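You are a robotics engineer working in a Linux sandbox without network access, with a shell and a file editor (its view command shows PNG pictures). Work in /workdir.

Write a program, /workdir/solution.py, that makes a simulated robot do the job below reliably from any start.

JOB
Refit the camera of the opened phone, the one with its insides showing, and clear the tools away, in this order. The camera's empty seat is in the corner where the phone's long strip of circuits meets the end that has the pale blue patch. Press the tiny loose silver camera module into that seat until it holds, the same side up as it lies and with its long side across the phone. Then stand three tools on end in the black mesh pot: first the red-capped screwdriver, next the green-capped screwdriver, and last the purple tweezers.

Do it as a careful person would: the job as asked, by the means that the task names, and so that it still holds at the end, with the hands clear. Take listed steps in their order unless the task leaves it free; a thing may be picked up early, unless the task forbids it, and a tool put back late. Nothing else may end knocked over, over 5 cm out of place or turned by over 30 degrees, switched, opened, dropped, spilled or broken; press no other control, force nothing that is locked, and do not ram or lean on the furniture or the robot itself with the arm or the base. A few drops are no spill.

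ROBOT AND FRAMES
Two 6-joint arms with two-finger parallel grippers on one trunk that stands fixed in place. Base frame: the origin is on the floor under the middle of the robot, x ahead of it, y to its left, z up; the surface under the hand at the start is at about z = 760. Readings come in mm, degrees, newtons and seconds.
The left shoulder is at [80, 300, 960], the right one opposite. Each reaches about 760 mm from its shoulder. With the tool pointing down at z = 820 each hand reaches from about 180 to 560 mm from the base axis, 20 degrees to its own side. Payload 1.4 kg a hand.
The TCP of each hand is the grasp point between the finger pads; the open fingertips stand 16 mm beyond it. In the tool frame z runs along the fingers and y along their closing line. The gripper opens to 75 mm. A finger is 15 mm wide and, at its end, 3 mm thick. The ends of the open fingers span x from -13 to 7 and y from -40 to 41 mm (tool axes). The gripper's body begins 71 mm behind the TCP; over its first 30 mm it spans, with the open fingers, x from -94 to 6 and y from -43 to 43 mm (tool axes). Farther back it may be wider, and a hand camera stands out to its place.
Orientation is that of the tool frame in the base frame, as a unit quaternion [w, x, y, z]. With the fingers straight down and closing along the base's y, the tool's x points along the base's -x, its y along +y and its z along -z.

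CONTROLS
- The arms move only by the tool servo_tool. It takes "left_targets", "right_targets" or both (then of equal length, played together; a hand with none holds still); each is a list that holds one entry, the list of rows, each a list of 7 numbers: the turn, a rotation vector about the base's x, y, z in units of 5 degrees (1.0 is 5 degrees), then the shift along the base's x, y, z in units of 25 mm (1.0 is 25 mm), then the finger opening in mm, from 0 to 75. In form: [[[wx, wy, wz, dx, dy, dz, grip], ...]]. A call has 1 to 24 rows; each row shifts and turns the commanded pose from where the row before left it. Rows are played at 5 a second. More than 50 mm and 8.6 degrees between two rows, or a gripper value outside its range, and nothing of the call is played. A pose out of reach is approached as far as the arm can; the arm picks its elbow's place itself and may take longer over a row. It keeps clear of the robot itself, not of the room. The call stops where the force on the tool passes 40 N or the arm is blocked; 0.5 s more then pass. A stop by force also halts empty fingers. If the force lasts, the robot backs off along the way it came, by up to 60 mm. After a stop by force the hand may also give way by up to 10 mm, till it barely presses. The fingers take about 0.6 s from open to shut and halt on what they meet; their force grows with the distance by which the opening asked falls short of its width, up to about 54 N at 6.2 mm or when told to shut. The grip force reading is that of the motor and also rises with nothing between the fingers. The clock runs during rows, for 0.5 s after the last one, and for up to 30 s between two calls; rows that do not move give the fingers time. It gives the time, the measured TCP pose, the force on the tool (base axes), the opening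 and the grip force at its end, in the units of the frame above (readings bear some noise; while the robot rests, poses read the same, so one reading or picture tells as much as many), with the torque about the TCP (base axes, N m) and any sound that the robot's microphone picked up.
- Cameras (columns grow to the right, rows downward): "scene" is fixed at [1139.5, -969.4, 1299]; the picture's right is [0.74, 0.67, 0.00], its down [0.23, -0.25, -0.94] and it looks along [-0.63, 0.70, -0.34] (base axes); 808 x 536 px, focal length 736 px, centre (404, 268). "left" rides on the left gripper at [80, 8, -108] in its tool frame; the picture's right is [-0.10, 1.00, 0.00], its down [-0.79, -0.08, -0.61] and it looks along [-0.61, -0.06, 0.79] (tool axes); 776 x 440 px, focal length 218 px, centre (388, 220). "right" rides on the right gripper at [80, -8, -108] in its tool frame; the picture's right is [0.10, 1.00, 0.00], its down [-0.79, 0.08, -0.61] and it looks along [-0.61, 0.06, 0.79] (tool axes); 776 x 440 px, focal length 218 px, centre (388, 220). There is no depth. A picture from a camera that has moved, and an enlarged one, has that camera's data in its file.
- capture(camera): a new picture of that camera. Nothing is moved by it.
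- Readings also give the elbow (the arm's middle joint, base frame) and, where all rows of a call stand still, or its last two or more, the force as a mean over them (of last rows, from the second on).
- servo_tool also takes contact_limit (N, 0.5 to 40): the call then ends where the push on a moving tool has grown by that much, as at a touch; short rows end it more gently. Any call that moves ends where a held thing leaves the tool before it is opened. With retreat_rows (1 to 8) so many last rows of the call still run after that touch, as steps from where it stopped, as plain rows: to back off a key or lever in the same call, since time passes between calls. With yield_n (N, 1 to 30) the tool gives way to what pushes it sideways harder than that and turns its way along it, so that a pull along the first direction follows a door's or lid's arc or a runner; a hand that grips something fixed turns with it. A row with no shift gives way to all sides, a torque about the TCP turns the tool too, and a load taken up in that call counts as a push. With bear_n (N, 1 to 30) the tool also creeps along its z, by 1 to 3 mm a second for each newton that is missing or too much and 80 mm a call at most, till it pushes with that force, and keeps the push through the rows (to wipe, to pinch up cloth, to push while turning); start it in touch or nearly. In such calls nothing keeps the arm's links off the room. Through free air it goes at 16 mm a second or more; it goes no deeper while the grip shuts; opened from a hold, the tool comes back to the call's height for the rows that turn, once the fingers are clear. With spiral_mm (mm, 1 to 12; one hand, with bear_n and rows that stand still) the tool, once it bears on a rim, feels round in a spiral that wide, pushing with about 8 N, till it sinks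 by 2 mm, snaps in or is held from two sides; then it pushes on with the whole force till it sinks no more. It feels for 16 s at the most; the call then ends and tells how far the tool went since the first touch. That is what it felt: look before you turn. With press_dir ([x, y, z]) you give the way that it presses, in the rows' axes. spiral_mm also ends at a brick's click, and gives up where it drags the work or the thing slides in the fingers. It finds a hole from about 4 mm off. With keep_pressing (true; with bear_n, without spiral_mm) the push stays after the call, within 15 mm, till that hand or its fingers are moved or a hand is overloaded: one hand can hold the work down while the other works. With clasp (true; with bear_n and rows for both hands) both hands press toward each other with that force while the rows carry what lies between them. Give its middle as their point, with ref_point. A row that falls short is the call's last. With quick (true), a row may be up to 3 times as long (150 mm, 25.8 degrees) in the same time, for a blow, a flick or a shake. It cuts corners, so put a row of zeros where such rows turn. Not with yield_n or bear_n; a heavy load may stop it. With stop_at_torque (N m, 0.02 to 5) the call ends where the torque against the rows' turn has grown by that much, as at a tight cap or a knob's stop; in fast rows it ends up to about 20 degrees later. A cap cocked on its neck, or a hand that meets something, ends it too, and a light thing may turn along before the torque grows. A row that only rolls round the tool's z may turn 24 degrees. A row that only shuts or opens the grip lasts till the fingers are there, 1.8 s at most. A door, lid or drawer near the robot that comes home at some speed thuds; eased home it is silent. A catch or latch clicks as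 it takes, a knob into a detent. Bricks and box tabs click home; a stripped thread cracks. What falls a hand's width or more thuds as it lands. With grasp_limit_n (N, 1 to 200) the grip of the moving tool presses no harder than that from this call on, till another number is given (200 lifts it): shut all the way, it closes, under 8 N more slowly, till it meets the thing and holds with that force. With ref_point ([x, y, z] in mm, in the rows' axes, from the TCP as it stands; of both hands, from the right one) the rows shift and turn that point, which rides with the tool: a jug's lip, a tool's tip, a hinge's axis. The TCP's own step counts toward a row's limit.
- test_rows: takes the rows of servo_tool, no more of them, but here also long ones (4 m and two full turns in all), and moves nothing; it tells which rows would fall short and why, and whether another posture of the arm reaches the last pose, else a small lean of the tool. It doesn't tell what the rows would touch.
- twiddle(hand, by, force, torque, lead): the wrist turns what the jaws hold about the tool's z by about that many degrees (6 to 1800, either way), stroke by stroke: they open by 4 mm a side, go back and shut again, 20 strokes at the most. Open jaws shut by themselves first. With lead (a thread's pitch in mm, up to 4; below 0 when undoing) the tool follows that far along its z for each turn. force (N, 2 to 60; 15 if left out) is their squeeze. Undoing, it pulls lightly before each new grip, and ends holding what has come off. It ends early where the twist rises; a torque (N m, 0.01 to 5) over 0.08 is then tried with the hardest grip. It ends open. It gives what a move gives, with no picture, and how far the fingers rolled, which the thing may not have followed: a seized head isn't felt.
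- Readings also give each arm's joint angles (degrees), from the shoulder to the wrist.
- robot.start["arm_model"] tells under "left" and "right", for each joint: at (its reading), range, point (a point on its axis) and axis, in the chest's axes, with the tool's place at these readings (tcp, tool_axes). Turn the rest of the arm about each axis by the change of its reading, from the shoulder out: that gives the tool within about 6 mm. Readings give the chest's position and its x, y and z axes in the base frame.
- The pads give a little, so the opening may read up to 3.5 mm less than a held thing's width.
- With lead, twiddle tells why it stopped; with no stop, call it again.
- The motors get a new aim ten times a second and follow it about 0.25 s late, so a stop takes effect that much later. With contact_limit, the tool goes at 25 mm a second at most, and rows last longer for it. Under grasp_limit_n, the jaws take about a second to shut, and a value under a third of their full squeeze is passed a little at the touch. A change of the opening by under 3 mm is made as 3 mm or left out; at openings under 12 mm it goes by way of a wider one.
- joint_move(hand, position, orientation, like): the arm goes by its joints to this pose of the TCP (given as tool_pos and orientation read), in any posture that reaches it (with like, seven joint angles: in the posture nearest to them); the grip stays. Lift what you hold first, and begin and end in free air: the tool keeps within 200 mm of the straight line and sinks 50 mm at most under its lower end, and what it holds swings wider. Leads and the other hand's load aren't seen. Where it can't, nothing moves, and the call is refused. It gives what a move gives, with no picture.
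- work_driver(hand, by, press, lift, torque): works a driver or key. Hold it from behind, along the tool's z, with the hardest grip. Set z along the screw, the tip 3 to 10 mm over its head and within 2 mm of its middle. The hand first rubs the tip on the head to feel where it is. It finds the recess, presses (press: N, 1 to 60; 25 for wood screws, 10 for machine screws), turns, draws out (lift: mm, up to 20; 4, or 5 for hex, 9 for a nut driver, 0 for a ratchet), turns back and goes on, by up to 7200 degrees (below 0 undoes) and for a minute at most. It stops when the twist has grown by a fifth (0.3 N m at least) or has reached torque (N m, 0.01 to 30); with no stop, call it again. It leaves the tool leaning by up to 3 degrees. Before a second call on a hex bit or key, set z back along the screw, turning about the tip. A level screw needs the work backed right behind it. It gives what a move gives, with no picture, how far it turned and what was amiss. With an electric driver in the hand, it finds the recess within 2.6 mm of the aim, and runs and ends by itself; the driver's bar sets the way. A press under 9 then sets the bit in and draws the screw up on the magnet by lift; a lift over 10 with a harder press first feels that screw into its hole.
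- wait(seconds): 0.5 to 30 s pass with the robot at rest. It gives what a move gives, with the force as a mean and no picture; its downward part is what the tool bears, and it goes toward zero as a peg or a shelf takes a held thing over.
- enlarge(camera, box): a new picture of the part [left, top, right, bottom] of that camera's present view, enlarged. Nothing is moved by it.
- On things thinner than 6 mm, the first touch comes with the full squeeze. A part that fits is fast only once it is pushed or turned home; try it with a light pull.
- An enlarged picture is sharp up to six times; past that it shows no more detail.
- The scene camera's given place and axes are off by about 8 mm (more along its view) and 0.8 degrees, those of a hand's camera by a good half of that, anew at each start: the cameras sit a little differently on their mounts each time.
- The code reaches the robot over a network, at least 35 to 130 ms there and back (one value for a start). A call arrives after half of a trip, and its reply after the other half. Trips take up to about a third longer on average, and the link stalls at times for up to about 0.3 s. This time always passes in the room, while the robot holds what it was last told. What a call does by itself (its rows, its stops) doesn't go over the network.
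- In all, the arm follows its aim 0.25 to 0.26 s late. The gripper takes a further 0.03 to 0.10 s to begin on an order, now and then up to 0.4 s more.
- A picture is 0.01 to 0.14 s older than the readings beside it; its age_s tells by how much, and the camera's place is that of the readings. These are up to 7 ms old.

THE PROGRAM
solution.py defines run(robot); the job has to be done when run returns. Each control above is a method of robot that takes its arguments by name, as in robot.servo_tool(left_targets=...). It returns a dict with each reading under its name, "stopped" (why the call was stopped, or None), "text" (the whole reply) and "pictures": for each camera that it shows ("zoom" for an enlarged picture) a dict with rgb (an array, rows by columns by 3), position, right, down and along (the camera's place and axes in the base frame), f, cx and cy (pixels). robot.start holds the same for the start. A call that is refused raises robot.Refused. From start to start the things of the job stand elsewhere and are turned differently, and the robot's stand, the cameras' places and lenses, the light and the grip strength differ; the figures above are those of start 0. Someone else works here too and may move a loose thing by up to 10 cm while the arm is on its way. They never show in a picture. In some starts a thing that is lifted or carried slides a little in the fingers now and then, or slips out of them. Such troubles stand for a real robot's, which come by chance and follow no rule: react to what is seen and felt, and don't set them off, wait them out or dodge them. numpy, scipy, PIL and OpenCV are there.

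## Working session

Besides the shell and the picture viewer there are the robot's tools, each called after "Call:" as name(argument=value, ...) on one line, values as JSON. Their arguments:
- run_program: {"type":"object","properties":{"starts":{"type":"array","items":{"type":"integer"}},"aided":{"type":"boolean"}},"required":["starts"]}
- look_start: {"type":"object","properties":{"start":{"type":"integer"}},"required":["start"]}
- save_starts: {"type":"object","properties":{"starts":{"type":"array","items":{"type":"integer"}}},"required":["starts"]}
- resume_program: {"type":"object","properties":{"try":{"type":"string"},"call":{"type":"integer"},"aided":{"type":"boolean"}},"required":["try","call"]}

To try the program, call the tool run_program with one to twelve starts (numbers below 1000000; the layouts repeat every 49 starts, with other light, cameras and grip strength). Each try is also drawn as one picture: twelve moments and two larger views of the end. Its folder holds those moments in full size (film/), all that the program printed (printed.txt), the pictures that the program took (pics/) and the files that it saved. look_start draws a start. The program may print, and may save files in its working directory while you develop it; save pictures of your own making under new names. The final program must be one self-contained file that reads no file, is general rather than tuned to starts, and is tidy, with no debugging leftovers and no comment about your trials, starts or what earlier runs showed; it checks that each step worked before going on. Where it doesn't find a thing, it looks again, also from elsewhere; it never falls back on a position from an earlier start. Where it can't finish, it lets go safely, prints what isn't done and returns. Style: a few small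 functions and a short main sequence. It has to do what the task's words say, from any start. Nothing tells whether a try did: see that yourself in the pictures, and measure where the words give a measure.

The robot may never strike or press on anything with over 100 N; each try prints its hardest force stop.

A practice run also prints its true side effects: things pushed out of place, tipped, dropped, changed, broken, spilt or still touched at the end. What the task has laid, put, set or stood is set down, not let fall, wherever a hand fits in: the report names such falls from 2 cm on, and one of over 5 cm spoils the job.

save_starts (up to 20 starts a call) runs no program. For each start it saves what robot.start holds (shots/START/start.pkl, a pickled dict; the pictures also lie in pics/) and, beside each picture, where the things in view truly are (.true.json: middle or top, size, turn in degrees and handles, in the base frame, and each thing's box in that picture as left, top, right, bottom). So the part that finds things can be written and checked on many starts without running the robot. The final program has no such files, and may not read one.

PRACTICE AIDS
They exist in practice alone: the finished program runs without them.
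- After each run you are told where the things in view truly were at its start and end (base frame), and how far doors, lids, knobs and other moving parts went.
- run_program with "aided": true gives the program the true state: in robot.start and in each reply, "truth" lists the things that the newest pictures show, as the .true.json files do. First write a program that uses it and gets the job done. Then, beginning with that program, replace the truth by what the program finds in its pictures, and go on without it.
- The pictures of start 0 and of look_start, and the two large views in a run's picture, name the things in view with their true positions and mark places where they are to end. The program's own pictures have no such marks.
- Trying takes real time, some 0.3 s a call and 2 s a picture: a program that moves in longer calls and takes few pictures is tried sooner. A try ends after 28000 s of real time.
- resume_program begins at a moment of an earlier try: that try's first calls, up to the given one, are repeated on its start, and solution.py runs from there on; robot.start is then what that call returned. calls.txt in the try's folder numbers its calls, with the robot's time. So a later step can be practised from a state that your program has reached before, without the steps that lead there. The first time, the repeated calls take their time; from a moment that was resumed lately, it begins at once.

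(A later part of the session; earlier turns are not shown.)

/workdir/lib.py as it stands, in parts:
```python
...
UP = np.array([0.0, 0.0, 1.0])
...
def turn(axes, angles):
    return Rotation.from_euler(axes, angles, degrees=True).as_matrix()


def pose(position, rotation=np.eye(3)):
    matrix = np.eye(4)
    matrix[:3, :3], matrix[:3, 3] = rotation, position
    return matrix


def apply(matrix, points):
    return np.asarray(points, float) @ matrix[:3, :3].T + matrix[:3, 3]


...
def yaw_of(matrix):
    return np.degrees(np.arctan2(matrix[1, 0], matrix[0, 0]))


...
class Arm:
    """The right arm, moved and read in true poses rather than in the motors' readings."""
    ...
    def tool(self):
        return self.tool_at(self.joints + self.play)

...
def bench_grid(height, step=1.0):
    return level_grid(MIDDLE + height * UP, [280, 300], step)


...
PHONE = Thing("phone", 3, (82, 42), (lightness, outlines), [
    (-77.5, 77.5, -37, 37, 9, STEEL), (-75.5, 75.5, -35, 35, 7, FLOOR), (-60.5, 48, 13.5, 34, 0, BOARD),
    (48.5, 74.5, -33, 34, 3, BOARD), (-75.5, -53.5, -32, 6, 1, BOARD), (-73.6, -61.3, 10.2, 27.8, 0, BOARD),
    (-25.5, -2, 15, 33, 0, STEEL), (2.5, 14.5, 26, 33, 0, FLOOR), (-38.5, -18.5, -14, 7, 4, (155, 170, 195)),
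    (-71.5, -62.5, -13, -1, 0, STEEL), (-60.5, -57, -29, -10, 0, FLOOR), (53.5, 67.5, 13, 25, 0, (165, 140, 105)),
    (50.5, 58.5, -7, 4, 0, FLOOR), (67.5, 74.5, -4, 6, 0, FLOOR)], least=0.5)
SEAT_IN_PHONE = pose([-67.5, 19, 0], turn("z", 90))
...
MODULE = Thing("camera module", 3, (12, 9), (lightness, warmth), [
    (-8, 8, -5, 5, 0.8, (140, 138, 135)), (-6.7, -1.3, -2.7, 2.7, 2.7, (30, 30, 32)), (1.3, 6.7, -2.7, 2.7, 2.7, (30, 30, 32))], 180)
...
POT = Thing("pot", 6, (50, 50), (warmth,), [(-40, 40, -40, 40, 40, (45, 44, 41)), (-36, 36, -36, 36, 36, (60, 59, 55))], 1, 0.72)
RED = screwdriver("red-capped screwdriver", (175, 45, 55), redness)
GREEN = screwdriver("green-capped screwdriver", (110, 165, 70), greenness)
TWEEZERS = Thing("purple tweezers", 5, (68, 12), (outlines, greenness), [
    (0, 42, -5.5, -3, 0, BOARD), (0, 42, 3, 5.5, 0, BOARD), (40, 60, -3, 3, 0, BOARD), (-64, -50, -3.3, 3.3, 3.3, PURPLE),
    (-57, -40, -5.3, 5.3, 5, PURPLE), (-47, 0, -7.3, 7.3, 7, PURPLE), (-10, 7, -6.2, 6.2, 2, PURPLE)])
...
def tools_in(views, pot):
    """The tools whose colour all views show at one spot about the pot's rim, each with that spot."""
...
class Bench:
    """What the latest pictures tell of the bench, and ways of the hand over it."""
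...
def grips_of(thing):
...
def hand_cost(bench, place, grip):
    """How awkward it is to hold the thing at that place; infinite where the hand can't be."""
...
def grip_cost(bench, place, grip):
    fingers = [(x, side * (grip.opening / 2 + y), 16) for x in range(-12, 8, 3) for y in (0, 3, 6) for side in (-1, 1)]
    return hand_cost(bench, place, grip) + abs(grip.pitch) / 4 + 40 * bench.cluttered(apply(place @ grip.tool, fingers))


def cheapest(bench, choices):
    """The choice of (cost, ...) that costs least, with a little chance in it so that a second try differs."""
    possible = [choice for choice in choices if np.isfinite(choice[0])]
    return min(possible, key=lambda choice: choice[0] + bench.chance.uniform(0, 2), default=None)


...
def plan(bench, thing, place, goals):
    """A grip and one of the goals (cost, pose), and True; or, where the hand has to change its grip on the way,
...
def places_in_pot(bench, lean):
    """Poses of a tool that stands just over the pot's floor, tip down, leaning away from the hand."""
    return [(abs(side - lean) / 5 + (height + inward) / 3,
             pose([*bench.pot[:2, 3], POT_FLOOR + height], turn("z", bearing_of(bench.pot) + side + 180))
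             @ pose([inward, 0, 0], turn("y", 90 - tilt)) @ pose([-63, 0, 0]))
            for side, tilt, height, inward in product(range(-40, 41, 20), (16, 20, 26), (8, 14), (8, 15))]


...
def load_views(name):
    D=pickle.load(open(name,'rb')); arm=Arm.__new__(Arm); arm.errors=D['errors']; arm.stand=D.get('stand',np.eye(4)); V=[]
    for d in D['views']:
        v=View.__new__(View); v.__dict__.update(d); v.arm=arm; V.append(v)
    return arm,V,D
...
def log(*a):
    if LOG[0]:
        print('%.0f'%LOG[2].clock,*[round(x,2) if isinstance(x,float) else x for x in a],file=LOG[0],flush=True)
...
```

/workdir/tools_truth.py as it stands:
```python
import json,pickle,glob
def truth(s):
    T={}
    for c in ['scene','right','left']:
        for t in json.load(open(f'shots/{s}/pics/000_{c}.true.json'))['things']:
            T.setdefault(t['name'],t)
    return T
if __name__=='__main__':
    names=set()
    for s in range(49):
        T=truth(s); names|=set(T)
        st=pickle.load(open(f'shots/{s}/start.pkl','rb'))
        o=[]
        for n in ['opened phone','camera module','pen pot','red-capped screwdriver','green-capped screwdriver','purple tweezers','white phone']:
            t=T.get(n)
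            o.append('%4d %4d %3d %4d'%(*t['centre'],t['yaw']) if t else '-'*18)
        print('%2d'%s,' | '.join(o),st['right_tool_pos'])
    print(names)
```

View /workdir/tmp/a.png

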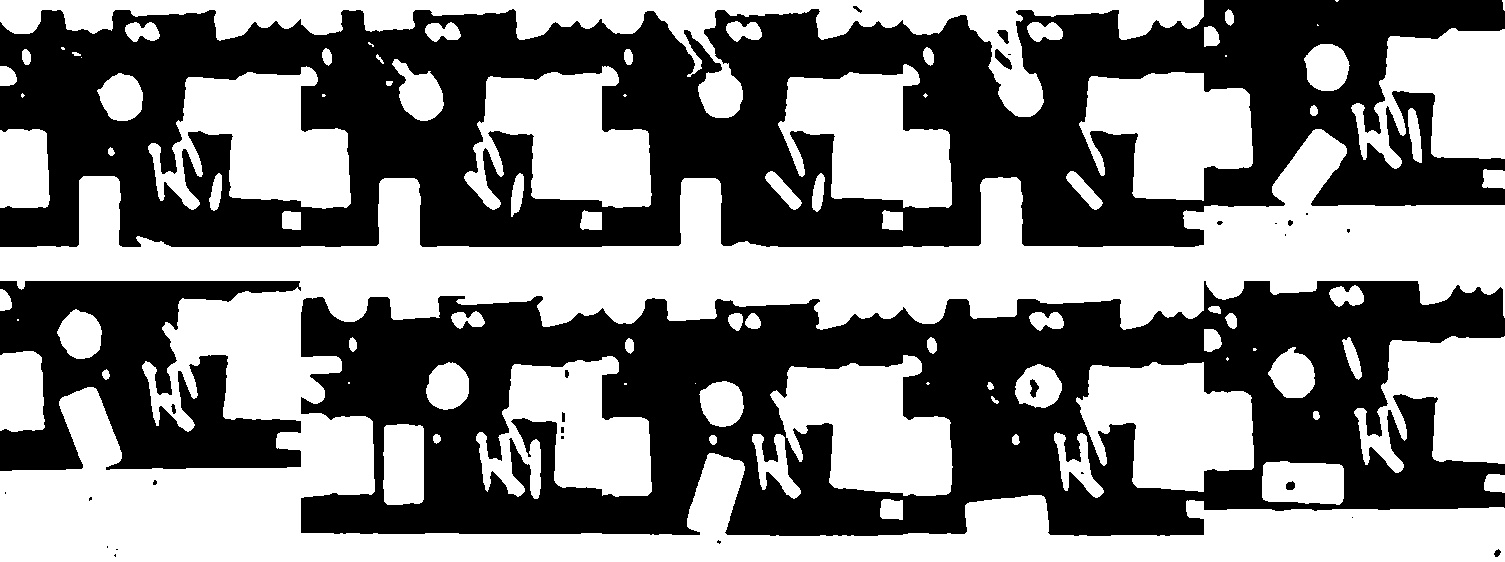

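```bash
cd /workdir
cat > t_plan.py <<'E'
from lib import *
import lib
from tools_truth import truth
arm,V,D=load_views('tmp/cal0.pkl'); arm.errors=arm.errors*0; arm.stand=np.eye(4)
G=bench_grid(2.0,2.0)
def boxmask(c,yaw,hx,hy):
    l=apply(np.linalg.inv(pose([*c[:2],762],turn('z',yaw))),G); return (np.abs(l[...,0])<hx)&(np.abs(l[...,1])<hy)
def scene(s):
    T=truth(s); m=T['camera module']['centre']; dx,dy=m[0]-440,m[1]+170
    P={PHONE:pose([*T['opened phone']['centre'][:2],763],turn('z',T['opened phone']['yaw'])),MODULE:pose([*m[:2],763],turn('z',8)),
       RED:pose([382+dx,-267+dy,767],turn('z',-173)),GREEN:pose([386+dx,-310+dy,767],turn('z',-173)),
       TWEEZERS:pose([*T['purple tweezers']['centre'][:2],765],turn('z',T['purple tweezers']['yaw'])),POT:pose([*T['pen pot']['centre'][:2],766])}
    fixed=(G[...,0]<243+dx)|(G[...,0]>700+dx)|boxmask([461+dx,-494+dy],-3,120,82)|boxmask([530+dx,-368+dy],0,55,55)|boxmask([443+dx,-325+dy],26,58,8)|boxmask([363+dx,-310+dy],42,45,10)|boxmask([410+dx,30+dy],0,80,80)
    return P,fixed
def clutter(P,fixed,gone=()):
    c=fixed.copy()
    for t,p in P.items():
        if t not in gone: c|=boxmask(p[:3,3],yaw_of(p),*{PHONE:(80,40),MODULE:(10,7),POT:(42,42)}.get(t,(65,9)))
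    return np.uint8(c)
def test(s,P,fixed,things):
    b=Bench(arm); b.pot=P[POT]; o=[]; gone=[]
    for th,lean in things:
        b.clutter=clutter(P,fixed,gone); place=P[th]; r=''
        seat=P[PHONE]@SEAT_IN_PHONE
        goals=[(0,seat@pose(9*UP,turn('z',sp))) for sp in (0,180)] if th is MODULE else places_in_pot(b,lean)
        try:
            for k in range(3):
                g,goal,direct=plan(b,th,place,goals)
                r+='%s(a%d w%d p%d c%d)'%('D' if direct else 'R',g.tool[0,3],g.width,g.pitch,grip_cost(b,place,g))
                if direct: break
                place=goal
            if th is MODULE:
                ch=cheapest(b,[(hand_cost(b,seat,g._replace(opening=0))+abs(g.pitch),g) for g in grips_of(MODULE) if g.width==10]); r+=' press p%d'%ch[1].pitch if ch else ' NOPRESS'
        except Failed as e: r+='FAIL '+str(e)
        o.append(r); gone.append(th)
    print(s,' | '.join(o),flush=True)
if __name__=='__main__':
    for s in eval(sys.argv[1]):
        P,fixed=scene(s); test(s,P,fixed,[(MODULE,0),(RED,40),(GREEN,-40),(TWEEZERS,0)])
E
export OMP_NUM_THREADS=1; (time python t_plan.py "range(0,49,2)" > tmp/p0.txt 2>&1 &  python t_plan.py "range(1,49,2)" > tmp/p1.txt 2>&1; wait); sort -n tmp/p0.txt tmp/p1.txt
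```

```text
0 D(a0 w16 p-20 c7) press p0 | R(a22 w9 p0 c0)D(a-29 w9 p0 c0) | D(a-29 w9 p0 c6) | D(a-29 w15 p0 c7)
1 D(a0 w16 p-10 c15) press p0 | R(a22 w9 p0 c0)D(a-29 w9 p0 c0) | D(a-29 w9 p0 c10) | R(a17 w15 p36 c17)D(a-29 w15 p0 c0)
2 R(a0 w16 p-20 c15)D(a0 w16 p0 c0) press p0 | R(a22 w9 p0 c0)D(a-29 w9 p0 c0) | D(a-29 w9 p0 c0) | R(a19 w15 p30 c9)D(a-29 w15 p0 c0)
3 R(a-4 w10 p36 c17)D(a0 w10 p0 c0) press p0 | D(a-29 w9 p10 c2) | D(a-29 w9 p10 c3) | R(a17 w15 p36 c9)D(a-29 w15 p0 c0)
4 D(a0 w16 p-20 c11) press p0 | R(a22 w9 p0 c0)D(a-29 w9 p0 c0) | D(a-29 w9 p0 c4) | D(a-29 w15 p0 c9)
5 D(a0 w16 p0 c6) press p0 | D(a-29 w9 p10 c8) | D(a-29 w9 p0 c0) | R(a17 w15 p36 c9)D(a-29 w15 p0 c0)
6 D(a0 w16 p-10 c2) press p0 | D(a-29 w9 p10 c2) | D(a-29 w9 p0 c0) | R(a-34 w15 p36 c22)D(a-29 w15 p0 c0)
7 D(a0 w16 p0 c1) press p0 | D(a-29 w9 p10 c7) | D(a-29 w9 p0 c4) | D(a-29 w15 p0 c0)
8 D(a0 w16 p0 c0) press p0 | D(a-29 w9 p0 c0) | D(a-29 w9 p0 c0) | R(a19 w15 p30 c8)D(a-29 w15 p0 c0)
9 D(a0 w16 p0 c5) press p0 | D(a-29 w9 p0 c0) | D(a-29 w9 p0 c0) | R(a21 w15 p10 c6)D(a-29 w15 p0 c0)
10 D(a0 w16 p-20 c14) press p0 | R(a22 w9 p0 c0)D(a-29 w9 p0 c0) | D(a-29 w9 p0 c0) | D(a-29 w15 p0 c9)
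11 D(a0 w16 p-10 c2) press p0 | D(a-29 w9 p10 c5) | D(a-29 w9 p0 c0) | D(a-29 w15 p0 c14)
12 R(a-4 w10 p36 c20)D(a0 w16 p0 c0) press p0 | D(a-29 w9 p10 c13) | D(a-29 w9 p0 c0) | R(a19 w15 p30 c8)D(a-29 w15 p0 c0)
13 D(a0 w16 p0 c0) press p0 | D(a-29 w9 p10 c3) | D(a-29 w9 p0 c0) | D(a-29 w15 p0 c0)
14 D(a0 w16 p-20 c13) press p0 | D(a-29 w9 p10 c13) | D(a-29 w9 p0 c0) | R(a17 w15 p36 c9)D(a-29 w15 p0 c0)
15 D(a0 w16 p0 c0) press p0 | D(a-29 w9 p10 c2) | D(a-29 w9 p0 c0) | R(a17 w15 p36 c12)D(a-29 w15 p0 c0)
16 D(a0 w16 p-10 c4) press p0 | D(a-29 w9 p0 c0) | D(a-29 w9 p0 c0) | R(a21 w15 p0 c5)D(a-29 w15 p0 c0)
17 D(a0 w16 p0 c12) press p0 | D(a-29 w9 p0 c0) | D(a-29 w9 p0 c0) | R(a21 w15 p10 c6)D(a-29 w15 p0 c0)
18 D(a0 w16 p0 c12) press p0 | D(a-29 w9 p0 c6) | D(a-29 w9 p0 c0) | R(a20 w15 p20 c8)D(a-29 w15 p0 c0)
19 R(a-4 w10 p36 c10)D(a0 w10 p0 c0) press p0 | D(a-29 w9 p0 c9) | D(a-29 w9 p0 c0) | R(a19 w15 p30 c8)D(a-29 w15 p0 c0)
20 D(a0 w16 p0 c0) press p0 | D(a-29 w9 p10 c14) | D(a-29 w9 p10 c14) | D(a-29 w15 p0 c8)
21 R(a0 w16 p-20 c8)D(a0 w10 p0 c0) press p0 | D(a-29 w9 p0 c0) | D(a-29 w9 p0 c0) | R(a-31 w15 p20 c5)D(a-29 w15 p0 c0)
22 R(a-4 w10 p36 c19)D(a0 w10 p0 c0) press p0 | D(a-29 w9 p0 c0) | D(a-29 w9 p0 c0) | R(a21 w15 p10 c6)D(a-29 w15 p0 c0)
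23 D(a0 w16 p-10 c6) press p0 | R(a22 w9 p0 c0)D(a-29 w9 p0 c0) | D(a-29 w9 p0 c7) | R(a17 w15 p36 c19)D(a-29 w15 p0 c0)
24 D(a0 w16 p0 c0) press p0 | D(a-29 w9 p0 c1) | D(a-29 w9 p0 c0) | R(a19 w15 p30 c8)D(a-29 w15 p0 c0)
25 D(a0 w16 p0 c2) press p0 | D(a-29 w9 p0 c0) | D(a-29 w9 p0 c0) | R(a21 w15 p10 c6)D(a-29 w15 p0 c0)
26 D(a0 w16 p0 c0) press p0 | D(a-29 w9 p0 c0) | D(a-29 w9 p0 c0) | R(a21 w15 p10 c6)D(a-29 w15 p0 c0)
27 D(a0 w16 p-20 c7) press p0 | D(a-29 w9 p0 c0) | D(a-29 w9 p0 c0) | R(a21 w15 p0 c5)D(a-29 w15 p0 c0)
28 R(a0 w16 p-10 c10)D(a0 w10 p0 c0) press p0 | D(a-29 w9 p10 c14) | D(a-29 w9 p0 c0) | D(a-29 w15 p0 c0)
29 D(a0 w16 p-20 c8) press p0 | D(a-29 w9 p0 c0) | D(a-29 w9 p0 c0) | R(a17 w15 p36 c9)D(a-29 w15 p0 c0)
30 D(a0 w16 p-10 c13) press p0 | D(a-29 w9 p10 c14) | D(a-29 w9 p0 c0) | R(a17 w15 p36 c9)D(a-29 w15 p0 c0)
31 D(a0 w16 p-20 c16) press p0 | R(a22 w9 p0 c0)D(a-29 w9 p0 c0) | D(a-29 w9 p0 c0) | R(a17 w15 p36 c9)D(a-29 w15 p0 c0)
32 R(a-4 w10 p36 c21)D(a0 w10 p0 c0) press p0 | D(a-29 w9 p10 c12) | D(a-29 w9 p0 c0) | R(a20 w15 p20 c7)D(a-29 w15 p0 c0)
33 D(a0 w16 p-20 c14) press p0 | R(a22 w9 p0 c0)D(a-29 w9 p0 c0) | D(a-29 w9 p0 c0) | R(a17 w15 p36 c11)D(a-29 w15 p0 c0)
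34 D(a0 w16 p0 c1) press p0 | D(a-29 w9 p10 c13) | D(a-29 w9 p0 c10) | R(a15 w15 p42 c22)D(a-29 w15 p0 c0)
35 D(a0 w16 p20 c16) press p0 | D(a-29 w9 p10 c3) | D(a-29 w9 p0 c0) | R(a19 w15 p30 c8)D(a-29 w15 p0 c0)
36 D(a0 w16 p-10 c12) press p0 | D(a-29 w9 p0 c0) | D(a-29 w9 p0 c0) | R(a-31 w15 p20 c6)D(a-29 w15 p0 c0)
37 R(a0 w16 p-20 c13)D(a0 w16 p0 c0) press p0 | R(a22 w9 p0 c0)D(a-29 w9 p0 c0) | D(a-29 w9 p0 c0) | R(a17 w15 p36 c9)D(a-29 w15 p0 c0)
38 D(a0 w16 p0 c0) press p0 | D(a-29 w9 p0 c0) | D(a-29 w9 p0 c0) | R(a21 w15 p10 c6)D(a-29 w15 p0 c0)
39 R(a0 w16 p-20 c14)D(a0 w10 p0 c1) press p0 | R(a22 w9 p0 c0)D(a-29 w9 p0 c0) | D(a-29 w9 p0 c3) | R(a17 w15 p36 c14)D(a-29 w15 p0 c0)
40 D(a0 w16 p0 c0) press p0 | D(a-29 w9 p10 c4) | D(a-29 w9 p0 c1) | D(a-29 w15 p0 c3)
41 D(a0 w16 p-10 c2) press p0 | D(a-29 w9 p10 c12) | D(a-29 w9 p0 c5) | R(a17 w15 p36 c20)D(a-29 w15 p0 c0)
42 D(a0 w16 p10 c2) press p0 | D(a-29 w9 p10 c2) | D(a-29 w9 p0 c0) | R(a17 w15 p36 c9)D(a-29 w15 p0 c0)
43 D(a0 w16 p-10 c3) press p0 | D(a-29 w9 p10 c4) | D(a-29 w9 p0 c0) | R(a17 w15 p36 c9)D(a-29 w15 p0 c0)
44 R(a0 w16 p-20 c16)D(a0 w10 p0 c0) press p0 | R(a22 w9 p0 c0)D(a-29 w9 p0 c0) | D(a-29 w9 p0 c0) | R(a19 w15 p30 c8)D(a-29 w15 p0 c0)
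45 D(a0 w16 p0 c8) press p0 | D(a-29 w9 p10 c2) | D(a-29 w9 p0 c0) | R(a20 w15 p20 c9)D(a-29 w15 p0 c0)
46 D(a0 w16 p-20 c18) press p0 | D(a-29 w9 p0 c5) | D(a-29 w9 p0 c0) | R(a21 w15 p0 c5)D(a-29 w15 p0 c0)
47 D(a0 w16 p20 c11) press p0 | D(a-29 w9 p0 c0) | D(a-29 w9 p0 c0) | D(a-29 w15 p0 c0)
48 D(a0 w16 p0 c1) press p0 | D(a-29 w9 p0 c2) | D(a-29 w9 p0 c0) | D(a-29 w15 p0 c0)
real	1m4.562s
user	1m3.706s
sys	0m0.492s
```

Call:
run_program(starts=[50,52,80])

```text
start 50: the program ran to its end; ended at 1055 s after 665 calls; force stops 0; side effects: none; picture: runs/017_start50/film.png
truly, at the start (base frame, mm): opened phone middle [437.0, -137.0, 763.0], turned 45.0 degrees; red-capped screwdriver middle [478.0, -267.0, 766.0], turned 87.0 degrees; pen pot middle [605.0, -201.0, 809.0], turned 5.0 degrees; green-capped screwdriver middle [482.0, -310.0, 766.0], turned 87.0 degrees; purple tweezers middle [603.0, -313.0, 766.0], turned 39.0 degrees; steel pry card middle [463.0, -310.0, 760.0], turned -138.0 degrees; heating plate switch middle [463.0, -418.0, 780.0], turned to -11.0 degrees (shut -11.0, open 11.0); green swivel cap middle [543.0, -302.0, 770.0], turned to -2.9 degrees (shut 0.0, open 360.0); red swivel cap middle [539.0, -259.0, 770.0], turned to -2.9 degrees (shut 0.0, open 360.0); steel tweezers leg middle [548.0, -329.0, 763.0], turned to -0.0 degrees (shut 0.0, open 1.0); steel tweezers middle [543.0, -325.0, 763.0], turned -154.0 degrees; camera module middle [540.0, -170.0, 761.0], turned -82.0 degrees; purple tweezers leg middle [599.0, -313.0, 766.0], turned to -0.0 degrees (shut 0.0, open 1.0); tape roll middle [616.0, -370.0, 770.0], turned -160.0 degrees; heating plate dial middle [464.0, -541.0, 788.0], turned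 to 0.0 degrees (shut 0.0, open 240.0); bubble wrap middle [632.0, -366.0, 761.0], its own corners [[583.0, -314.0, 761.0], [577.0, -410.0, 761.0], [681.0, -418.0, 761.0], [687.0, -322.0, 761.0]], 100% lying open
truly, at the end (base frame, mm): opened phone middle [437.0, -137.0, 763.0], turned 45.0 degrees; red-capped screwdriver middle [618.0, -201.0, 813.0], turned -38.0 degrees; pen pot middle [611.0, -195.0, 809.0], turned 6.0 degrees; green-capped screwdriver middle [604.0, -207.0, 813.0], turned 120.0 degrees; purple tweezers middle [611.0, -191.0, 821.0], turned -177.0 degrees; steel pry card middle [463.0, -310.0, 760.0], turned -138.0 degrees; heating plate switch middle [463.0, -418.0, 780.0], turned to -11.0 degrees (shut -11.0, open 11.0); steel tweezers leg middle [548.0, -329.0, 763.0], turned to -0.0 degrees (shut 0.0, open 1.0); steel tweezers middle [543.0, -325.0, 763.0], turned -154.0 degrees; green swivel cap middle [634.0, -224.0, 865.0], turned to -29.8 degrees (shut 0.0, open 360.0); camera module middle [540.0, -170.0, 761.0], turned -82.0 degrees; white phone middle [506.0, 79.0, 765.0], turned -85.0 degrees; yellowed phone case middle [506.0, 79.0, 765.0], turned -85.0 degrees; purple tweezers leg middle [613.0, -193.0, 823.0], turned to -0.0 degrees (shut 0.0, open 1.0); red swivel cap middle [639.0, -173.0, 864.0], turned to 16.0 degrees (shut 0.0, open 360.0); tape roll middle [618.0, -372.0, 770.0], turned -162.0 degrees
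truly, parts that move: heating plate switch turns from -11 (shut) to 11 (open) degrees: -11 at the start, -11 to -11 on the way, -11 at the end; green swivel cap turns from 0 (shut) to 360 (open) degrees: -2.9 at the start, -29.8 to -2.9 on the way, -29.8 at the end; red swivel cap turns from 0 (shut) to 360 (open) degrees: -2.9 at the start, -4.3 to 16 on the way, 16 at the end; steel tweezers leg turns from 0 (shut) to 1 (open) degrees: -0 at the start, -0 to -0 on the way, -0 at the end; purple tweezers leg turns from 0 (shut) to 1 (open) degrees: -0 at the start, -0 to 1.1 on the way, -0 at the end; heating plate dial turns from 0 (shut) to 240 (open) degrees: 0 at the start, 0 to 0 on the way, 0 at the end; white phone side key slides from 0 (shut) to 1 (open) mm: -0 at the start, -0 to -0 on the way, -0 at the end; opened phone side key slides from 0 (shut) to 1 (open) mm: -0 at the start, -0 to -0 on the way, -0 at the end
Trying again: stopped in row 8 (right hand): the force on the tool changed by as much as was asked; the commanded pose now lies on the row's line, as far along as the tool got
Trying again: stopped in row 9 (right hand): the force on the tool changed by as much as was asked; the commanded pose now lies on the row's line, as far along as the tool got
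Trying again: stopped in row 3 (right hand): the force on the tool changed by as much as was asked; the commanded pose now lies on the row's line, as far along as the tool got
Trying again: stopped in row 8 (right hand): the force on the tool changed by as much as was asked; the commanded pose now lies on the row's line, as far along as the tool got
Trying again: stopped in row 2 (right hand): the force on the tool changed by as much as was asked; the commanded pose now lies on the row's line, as far along as the tool got
Trying again: stopped in row 2 (right hand): the force on the tool changed by as much as was asked; the commanded pose now lies on the row's line, as far along as the tool got
Trying again: stopped in row 7 (right hand): the force on the tool changed by as much as was asked; the commanded pose now lies on the row's line, as far along as the tool got
Trying again: stopped in row 2 (right hand): the force on the tool changed by as much as was asked; the commanded pose now lies on the row's line, as far along as the tool got
Trying again: stopped in row 2 (right hand): the force on the tool changed by as much as was asked; the commanded pose now lies on the row's line, as far along as the tool got
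Trying again: stopped in row 3 (right hand): the force on the tool changed by as much as was asked; the commanded pose now lies on the row's line, as far along as the tool got
Trying again: stopped in row 12 (right hand): the force on the tool changed by as much as was asked; the commanded pose now lies on the row's line, as far along as the tool got
Trying again: stopped in row 11 (right hand): the force on the tool changed by as much as was asked; the commanded pose now lies on the row's line, as far along as the tool got
Trying again: the fingers missed the purple tweezers

start 52: the program ran to its end; ended at 1413 s after 985 calls; force stops 0; side effects: none; picture: runs/017_start52/film.png
truly, at the start (base frame, mm): opened phone middle [477.0, -140.0, 763.0], turned 21.0 degrees; red-capped screwdriver middle [528.0, -267.0, 766.0], turned 87.0 degrees; pen pot middle [666.0, -122.0, 809.0], turned 70.0 degrees; green-capped screwdriver middle [532.0, -310.0, 766.0], turned 87.0 degrees; purple tweezers middle [653.0, -313.0, 766.0], turned 39.0 degrees; steel pry card middle [513.0, -310.0, 760.0], turned -138.0 degrees; heating plate switch middle [513.0, -418.0, 780.0], turned to -11.0 degrees (shut -11.0, open 11.0); opened phone side key middle [426.0, -119.0, 764.0], slid to -0.0 (shut 0.0, open 1.0); green swivel cap middle [593.0, -302.0, 770.0], turned to -2.9 degrees (shut 0.0, open 360.0); red swivel cap middle [589.0, -259.0, 770.0], turned to -2.9 degrees (shut 0.0, open 360.0); steel tweezers leg middle [598.0, -329.0, 763.0], turned to -0.0 degrees (shut 0.0, open 1.0); steel tweezers middle [593.0, -325.0, 763.0], turned -154.0 degrees; camera module middle [590.0, -170.0, 761.0], turned -82.0 degrees; purple tweezers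 leg middle [649.0, -313.0, 766.0], turned to -0.0 degrees (shut 0.0, open 1.0); heating plate dial middle [514.0, -541.0, 788.0], turned to 0.0 degrees (shut 0.0, open 240.0); used phone battery middle [450.0, -555.0, 762.0], turned -94.0 degrees
truly, at the end (base frame, mm): opened phone middle [477.0, -140.0, 763.0], turned 21.0 degrees; red-capped screwdriver middle [493.0, -268.0, 766.0], turned 108.0 degrees; pen pot middle [663.0, -121.0, 809.0], turned 70.0 degrees; green-capped screwdriver middle [663.0, -123.0, 813.0], turned -49.0 degrees; purple tweezers middle [653.0, -313.0, 766.0], turned 39.0 degrees; steel pry card middle [513.0, -311.0, 760.0], turned -138.0 degrees; heating plate switch middle [513.0, -418.0, 780.0], turned to -11.0 degrees (shut -11.0, open 11.0); red swivel cap middle [547.0, -238.0, 770.0], turned to -3.0 degrees (shut 0.0, open 360.0); camera module middle [407.0, -147.0, 763.0], turned -159.0 degrees; opened phone side key middle [426.0, -119.0, 764.0], slid to -0.0 (shut 0.0, open 1.0); steel tweezers leg middle [598.0, -329.0, 763.0], turned to -0.0 degrees (shut 0.0, open 1.0); steel tweezers middle [593.0, -325.0, 763.0], turned -154.0 degrees; white phone middle [556.0, 79.0, 765.0], turned -85.0 degrees; yellowed phone case middle [556.0, 79.0, 765.0], turned -85.0 degrees; heating plate dial middle [514.0, -541.0, 788.0], turned to 0.0 degrees (shut 0.0, open 240.0); purple tweezers leg middle [649.0, -313.0, 766.0], turned to -0.0 degrees (shut 0.0, open 1.0)
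truly, parts that move: heating plate switch turns from -11 (shut) to 11 (open) degrees: -11 at the start, -11 to -11 on the way, -11 at the end; opened phone side key slides from 0 (shut) to 1 (open) mm: -0 at the start, -0 to -0 on the way, -0 at the end; green swivel cap turns from 0 (shut) to 360 (open) degrees: -2.9 at the start, -3.4 to 1.4 on the way, -3.2 at the end; red swivel cap turns from 0 (shut) to 360 (open) degrees: -2.9 at the start, -3 to 1 on the way, -3 at the end; steel tweezers leg turns from 0 (shut) to 1 (open) degrees: -0 at the start, -0 to -0 on the way, -0 at the end; purple tweezers leg turns from 0 (shut) to 1 (open) degrees: -0 at the start, -0 to -0 on the way, -0 at the end; heating plate dial turns from 0 (shut) to 240 (open) degrees: 0 at the start, 0 to 0 on the way, 0 at the end; white phone side key slides from 0 (shut) to 1 (open) mm: -0 at the start, -0 to -0 on the way, -0 at the end
): the force on the tool changed by as much as was asked; the commanded pose now lies on the row's line, as far along as the tool got
Trying again: stopped in row 2 (right hand): the force on the tool changed by as much as was asked; the commanded pose now lies on the row's line, as far along as the tool got
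Trying again: stopped in row 2 (right hand): the force on the tool changed by as much as was asked; the commanded pose now lies on the row's line, as far along as the tool got
Trying again: stopped in row 1 (right hand): the force on the tool changed by as much as was asked; the commanded pose now lies on the row's line, as far along as the tool got
Trying again: stopped in row 2 (right hand): the force on the tool changed by as much as was asked; the commanded pose now lies on the row's line, as far along as the tool got
Trying again: stopped in row 2 (right hand): the force on the tool changed by as much as was asked; the commanded pose now lies on the row's line, as far along as the tool got
Trying again: stopped in row 2 (right hand): the force on the tool changed by as much as was asked; the commanded pose now lies on the row's line, as far along as the tool got
Trying again: stopped in row 2 (right hand): the force on the tool changed by as much as was asked; the commanded pose now lies on the row's line, as far along as the tool got
Trying again: stopped in row 1 (right hand): the force on the tool changed by as much as was asked; the commanded pose now lies on the row's line, as far along as the tool got
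Trying again: the pot has been moved
Trying again: the purple tweezers is no longer there
Trying again: the purple tweezers is no longer there
Trying again: the pot has been moved
Trying again: the pot has been moved
Trying again: stopped in row 2 (right hand): the force on the tool changed by as much as was asked; the commanded pose now lies on the row's line, as far along as the tool got
Trying again: the pot has been moved
Trying again: stopped in row 2 (right hand): the force on the tool changed by as much as was asked; the commanded pose now lies on the row's line, as far along as the tool got
Trying again: stopped in row 5 (right hand): the force on the tool changed by as much as was asked; the commanded pose now lies on the row's line, as far along as the tool got
Trying again: stopped in row 2 (right hand): the force on the tool changed by as much as was asked; the commanded pose now lies on the row's line, as far along as the tool got

start 80: the program ran to its end; ended at 806 s after 506 calls; force stops 0; side effects: none; picture: runs/017_start80/film.png
truly, at the start (base frame, mm): opened phone middle [330.0, -177.0, 763.0], turned -17.0 degrees; red-capped screwdriver middle [378.0, -267.0, 766.0], turned 87.0 degrees; pen pot middle [511.0, -188.0, 809.0], turned -98.0 degrees; green-capped screwdriver middle [382.0, -310.0, 766.0], turned 87.0 degrees; purple tweezers middle [503.0, -313.0, 766.0], turned 39.0 degrees; green swivel cap middle [443.0, -302.0, 770.0], turned to -2.9 degrees (shut 0.0, open 360.0); red swivel cap middle [439.0, -259.0, 770.0], turned to -2.9 degrees (shut 0.0, open 360.0); steel pry card middle [363.0, -310.0, 760.0], turned -138.0 degrees; steel tweezers leg middle [448.0, -329.0, 763.0], turned to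 -0.0 degrees (shut 0.0, open 1.0); steel tweezers middle [443.0, -325.0, 763.0], turned -154.0 degrees; purple tweezers leg middle [499.0, -313.0, 766.0], turned to -0.0 degrees (shut 0.0, open 1.0); heating plate switch middle [363.0, -418.0, 780.0], turned to -11.0 degrees (shut -11.0, open 11.0); tape roll middle [516.0, -370.0, 770.0], turned -160.0 degrees; camera module middle [440.0, -170.0, 761.0], turned -82.0 degrees; bubble wrap middle [532.0, -366.0, 761.0], its own corners [[483.0, -314.0, 761.0], [477.0, -410.0, 761.0], [581.0, -418.0, 761.0], [587.0, -322.0, 761.0]], 100% lying open; screen heating plate middle [461.0, -494.0, 771.0], turned -93.0 degrees
truly, at the end (base frame, mm): opened phone middle [330.0, -177.0, 763.0], turned -17.0 degrees; red-capped screwdriver middle [524.0, -177.0, 816.0], turned 56.0 degrees; pen pot middle [518.0, -185.0, 809.0], turned -97.0 degrees; green-capped screwdriver middle [519.0, -189.0, 813.0], turned -45.0 degrees; purple tweezers middle [513.0, -184.0, 820.0], turned -165.0 degrees; steel pry card middle [361.0, -312.0, 760.0], turned -138.0 degrees; steel tweezers leg middle [448.0, -329.0, 763.0], turned to -0.0 degrees (shut 0.0, open 1.0); steel tweezers middle [443.0, -325.0, 763.0], turned -154.0 degrees; heating plate switch middle [363.0, -418.0, 780.0], turned to -11.0 degrees (shut -11.0, open 11.0); purple tweezers leg middle [514.0, -186.0, 823.0], turned to -0.0 degrees (shut 0.0, open 1.0); green swivel cap middle [554.0, -192.0, 865.0], turned to 15.7 degrees (shut 0.0, open 360.0); red swivel cap middle [543.0, -155.0, 872.0], turned to 498.5 degrees (shut 0.0, open 360.0); tape roll middle [516.0, -370.0, 770.0], turned -160.0 degrees; bubble wrap middle [532.0, -366.0, 761.0], its own corners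 [[483.0, -314.0, 761.0], [477.0, -410.0, 761.0], [580.0, -418.0, 761.0], [587.0, -322.0, 761.0]], 100% lying open; white phone middle [406.0, 79.0, 765.0], turned -85.0 degrees; yellowed phone case middle [406.0, 79.0, 765.0], turned -85.0 degrees
truly, parts that move: green swivel cap turns from 0 (shut) to 360 (open) degrees: -2.9 at the start, -3 to 16.5 on the way, 15.7 at the end; red swivel cap turns from 0 (shut) to 360 (open) degrees: -2.9 at the start, -78 to 510.1 on the way, 498.5 at the end; steel tweezers leg turns from 0 (shut) to 1 (open) degrees: -0 at the start, -0 to -0 on the way, -0 at the end; purple tweezers leg turns from 0 (shut) to 1 (open) degrees: -0 at the start, -0 to 1.1 on the way, -0 at the end; heating plate switch turns from -11 (shut) to 11 (open) degrees: -11 at the start, -11 to -11 on the way, -11 at the end; heating plate dial turns from 0 (shut) to 240 (open) degrees: 0 at the start, 0 to 0 on the way, 0 at the end; cracked black phone side key slides from 0 (shut) to 1 (open) mm: -0 at the start, -0 to -0 on the way, -0 at the end; white phone side key slides from 0 (shut) to 1 (open) mm: -0 at the start, -0 to -0 on the way, -0 at the end
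Trying again: the seat or the module is not where it should be
Trying again: stopped in row 9 (right hand): the held thing left the tool; the commanded pose is now the measured one
Trying again: stopped in row 1 (right hand): the held thing left the tool; the commanded pose is now the measured one
Trying again: stopped in row 6 (right hand): the held thing left the tool; the commanded pose is now the measured one
Trying again: the fingers missed the red-capped screwdriver
Trying again: stopped in row 8 (right hand): the held thing left the tool; the commanded pose is now the measured one
```

```bash
cd /workdir; cat > lg.sh <<'E'
#!/bin/bash
# lg.sh RUN [from to] : compact log
grep -v -e "in pot.* 0 $" -e "settle" -e "dump.*\(check\|gate\|held\|above\)" runs/$1*/log.txt | sed -e 's/np.float64//g; s/  */ /g; s/stopped in row \([0-9]*\) (right hand): the force on the tool changed[^[]*/CONTACT r\1 /; s/\[.stopped[^]]*\]//; s/-capped screwdriver//; s/; the commanded pose is now the measured one//' | awk -v a=${2:-0} -v b=${3:-99999} '$1>=a && $1<=b' | cut -c1-200
E
chmod +x lg.sh; ./lg.sh 017_start50 0 200; echo ...; ./lg.sh 017_start50 200 2000 | grep -e TROUBLE -e grip -e touch -e inserted -e moving | head -50
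```

```text
15 still moving [ 0.04 0.28 -0.31 0.26 0.03 -0.21]
30 still moving [ 0.08 0.03 -0.03 0.08 0.24 0.65]
54 still moving [ 0.02 -0.03 0.23 -0.08 -0.04 -0.03]
68 dump 1 survey
75 still moving [ 0.04 0.16 -0.18 0.37 0.01 0.18]
80 still moving [ 0.02 0.3 -0.31 0.26 0.06 -0.09]
94 dump 2 over
94 find pot [ 598.95 -200.1 766. ] yaw -5.0 0.89
94 find phone [ 432.01 -136.72 763. ] yaw 45.1 0.75
94 find module [ 534.04 -169.53 763. ] yaw 8.5 0.83
94 module in seat [-114.4 -116.33 0. ] yaw -126.6
94 plan camera module ends [(0, 0), (0, 0), (0, 0), (0, 0), (0, -10), (0, 10), (0, -10), (0, 10), (0, -10), (0, 10), (0, -10), (0, 10), (0, -20), (0, 20), (0, -20), (0, 20), (0, -20), (0, 20), (0, -20
94 grip [-0. 0.81 13.1 ] yaw -90.0 (-10, 16, 28) goal [ 370.89 -171.1 772. ] yaw -44.9 True
102 gate camera module [ 535.29 -169.05 763. ] yaw 8.2 0.96
104 check pot [1.59 1.59] 0.9
111 TROUBLE CONTACT r8  [ 529.71 -164.01 801.18] yaw -81.4 27.9
136 dump 5 over
136 find pot [ 598.01 -199.98 766. ] yaw 9.7 0.9
136 find phone [ 432.02 -137.08 763. ] yaw 45.1 0.73
136 find module [ 533.43 -170.07 763. ] yaw 8.2 0.76
136 module in seat [-114.15 -115.65 0. ] yaw -126.9
136 plan camera module ends [(0, 0), (0, 0), (0, 0), (0, 0), (0, -10), (0, 10), (0, -10), (0, 10), (0, -10), (0, 10), (0, -10), (0, 10), (0, -20), (0, 20), (0, -20), (0, 20), (0, -20), (0, 20), (0, -2
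136 grip [-0. 0.81 13.1 ] yaw -90.0 (-10, 16, 28) goal [ 370.94 -171.52 772. ] yaw -44.9 True
148 gate camera module [ 535.05 -168.77 763. ] yaw 8.0 0.97
149 still moving [ 0.02 -0.27 0.51 -0.39 0.05 0.01]
150 check pot [2.69 1.57] 0.92
158 TROUBLE CONTACT r9  [ 532.22 -166.1 806.06] yaw -81.5 27.9
185 still moving [-0.06 -0.02 0.07 -0.07 -0.3 -0.22]
186 dump 8 over
186 find pot [ 598.67 -199.45 766. ] yaw 0.6 0.91
186 find phone [ 432.21 -136.61 763. ] yaw 45.3 0.75
186 find module [ 533.61 -169.59 763. ] yaw 8.0 0.78
186 module in seat [-114.24 -115.46 0. ] yaw -127.3
186 plan camera module ends [(0, 0), (0, 0), (0, 0), (0, 0), (0, -10), (0, 10), (0, -10), (0, 10), (0, -10), (0, 10), (0, -10), (0, 10), (0, -20), (0, 20), (0, -20), (0, 20), (0, -20), (0, 20), (0, -2
186 grip [-0. 1.71 13.4 ] yaw -90.0 (-20, 16, 28) goal [ 371.19 -171.18 772. ] yaw -44.7 True
196 gate camera module [ 534.59 -168.94 763. ] yaw 8.2 0.95
198 check pot [1.47 0.33] 0.92
...
201 TROUBLE CONTACT r3  [ 507.27 -167.43 875.97] yaw -82.4 27.9
215 still moving [ 0.05 0.22 -0.23 0.11 -0.04 -0.06]
226 still moving [-0.01 0.15 -0.28 0.27 0.07 -0.02]
227 grip [-0. 0.81 13.1 ] yaw -90.0 (-10, 16, 28) goal [ 370.68 -171.25 772. ] yaw -44.9 True
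238 still moving [ 0.02 -0.3 0.54 -0.4 0.06 0.01]
247 TROUBLE CONTACT r8  [ 532.11 -165.28 804.04] yaw -82.0 27.9
271 grip [-0. 1.71 13.4 ] yaw -90.0 (-20, 16, 28) goal [ 370.34 -171.23 772. ] yaw -44.9 True
288 TROUBLE CONTACT r2  [ 504.44 -169.84 881.02] yaw -82.3 27.9
309 still moving [-0.03 0.02 0.05 -0.33 -0.05 -0.13]
314 grip [-0. 1.71 13.4 ] yaw -90.0 (-20, 16, 28) goal [ 370.93 -171.37 772. ] yaw -44.9 True
331 TROUBLE CONTACT r2  [ 502.65 -172.3 883.07] yaw -82.1 27.9
355 grip [-0. 0.81 13.1 ] yaw -90.0 (-10, 16, 28) goal [ 370.84 -170.83 772. ] yaw -44.8 True
372 TROUBLE CONTACT r7  [ 527.69 -164.88 826.99] yaw -81.6 27.9
396 grip [-0. 1.71 13.4 ] yaw -90.0 (-20, 16, 28) goal [ 370.44 -171.08 772. ] yaw -45.0 True
408 still moving [ 0. -0.1 0.23 -0.13 -0. 0. ]
414 TROUBLE CONTACT r2  [ 506.81 -171.14 882.04] yaw -81.9 27.9
438 grip [-0. 1.71 13.4 ] yaw -90.0 (-20, 16, 28) goal [ 370.8 -171.21 772. ] yaw -44.9 True
454 TROUBLE CONTACT r2  [ 505.61 -169.81 874.08] yaw -81.3 27.9
478 grip [-0. 1.71 13.4 ] yaw -90.0 (-20, 16, 28) goal [ 371.35 -171.05 772. ] yaw -44.8 True
488 still moving [ 0.01 -0.1 0.26 -0.11 -0.11 0.01]
489 still moving [ 0.01 -0.1 0.21 -0.13 0.01 -0.16]
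492 still moving [ 0.01 0.19 -0.3 0.23 0.04 0.03]
496 TROUBLE CONTACT r3  [ 502.83 -168.44 871.98] yaw -83.1 27.9
510 still moving [ 0.12 0.24 -0.27 0.16 0.09 0.12]
522 grip [-25.45 -0. 9.47] yaw -0.0 (36, 9.5, 22) goal [ 415. -255. 767.] yaw -132.2 False
543 touch [ 1.36 -0.78 -0.66]
576 still moving [-0.07 -0.04 0.07 -0.12 -0.26 -0.16]
586 grip [-29.19 -0. 9.1 ] yaw -0.0 (10, 9.5, 22) goal [ 602.49 -194.83 840.2 ] yaw -129.5 True
604 touch [ 3.07 0. -0.03]
632 inserted [-0.81 -0.02 0.66] 6.7
634 dump 43 inserted
649 still moving [-0.01 0.13 -0.29 0.28 -0.11 -0.01]
665 grip [-30. -0. 9.] yaw -0.0 (0, 9.5, 22) goal [ 611.88 -199.13 835.56] yaw 151.0 True
683 TROUBLE CONTACT r12  [ 511.38 -304.11 799.46] yaw -173.5 22.0
705 grip [-30. -0. 9.] yaw -0.0 (0, 9.5, 22) goal [ 605.94 -195.49 841.56] yaw 151.0 True
714 still moving [-0.02 0.28 -0.55 0.27 -0.12 -0.13]
724 TROUBLE CONTACT r11  [ 506.37 -302.85 816.01] yaw -173.6 22.0
742 still moving [ 0.01 -0.07 0.15 -0.33 0.13 -0.02]
746 grip [-30. -0. 9.] yaw -0.0 (0, 9.5, 22) goal [ 606.24 -195.77 841.56] yaw 151.0 True
755 still moving [ 0.01 0.18 -0.26 0.2 0. 0.01]
769 touch [ 1.57 0.12 -1.45]
800 inserted [ 0.8 -0.53 3.23] 6.7
801 dump 57 inserted
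827 still moving [-0.05 -0. -0.06 -0.07 -0.12 -0.37]
832 grip [17.45 0. 11.47] yaw 180.0 (36, 15, 27) goal [ 505. -240. 765.] yaw -60.6 False
841 still moving [-0.01 -0.02 0.06 -0.22 0.08 0.12]
857 touch [ 2.48 0.56 -1.18]
906 grip [-30. -0. 11.] yaw -0.0 (0, 15, 27) goal [ 606.97 -193.4 841.56] yaw -169.0 True
930 touch [ 1.8 0.66 -1.08]
936 TROUBLE the fingers missed the purple tweezers [] [ 481.02 -215.04 775.57] yaw -60.1 26.8
```

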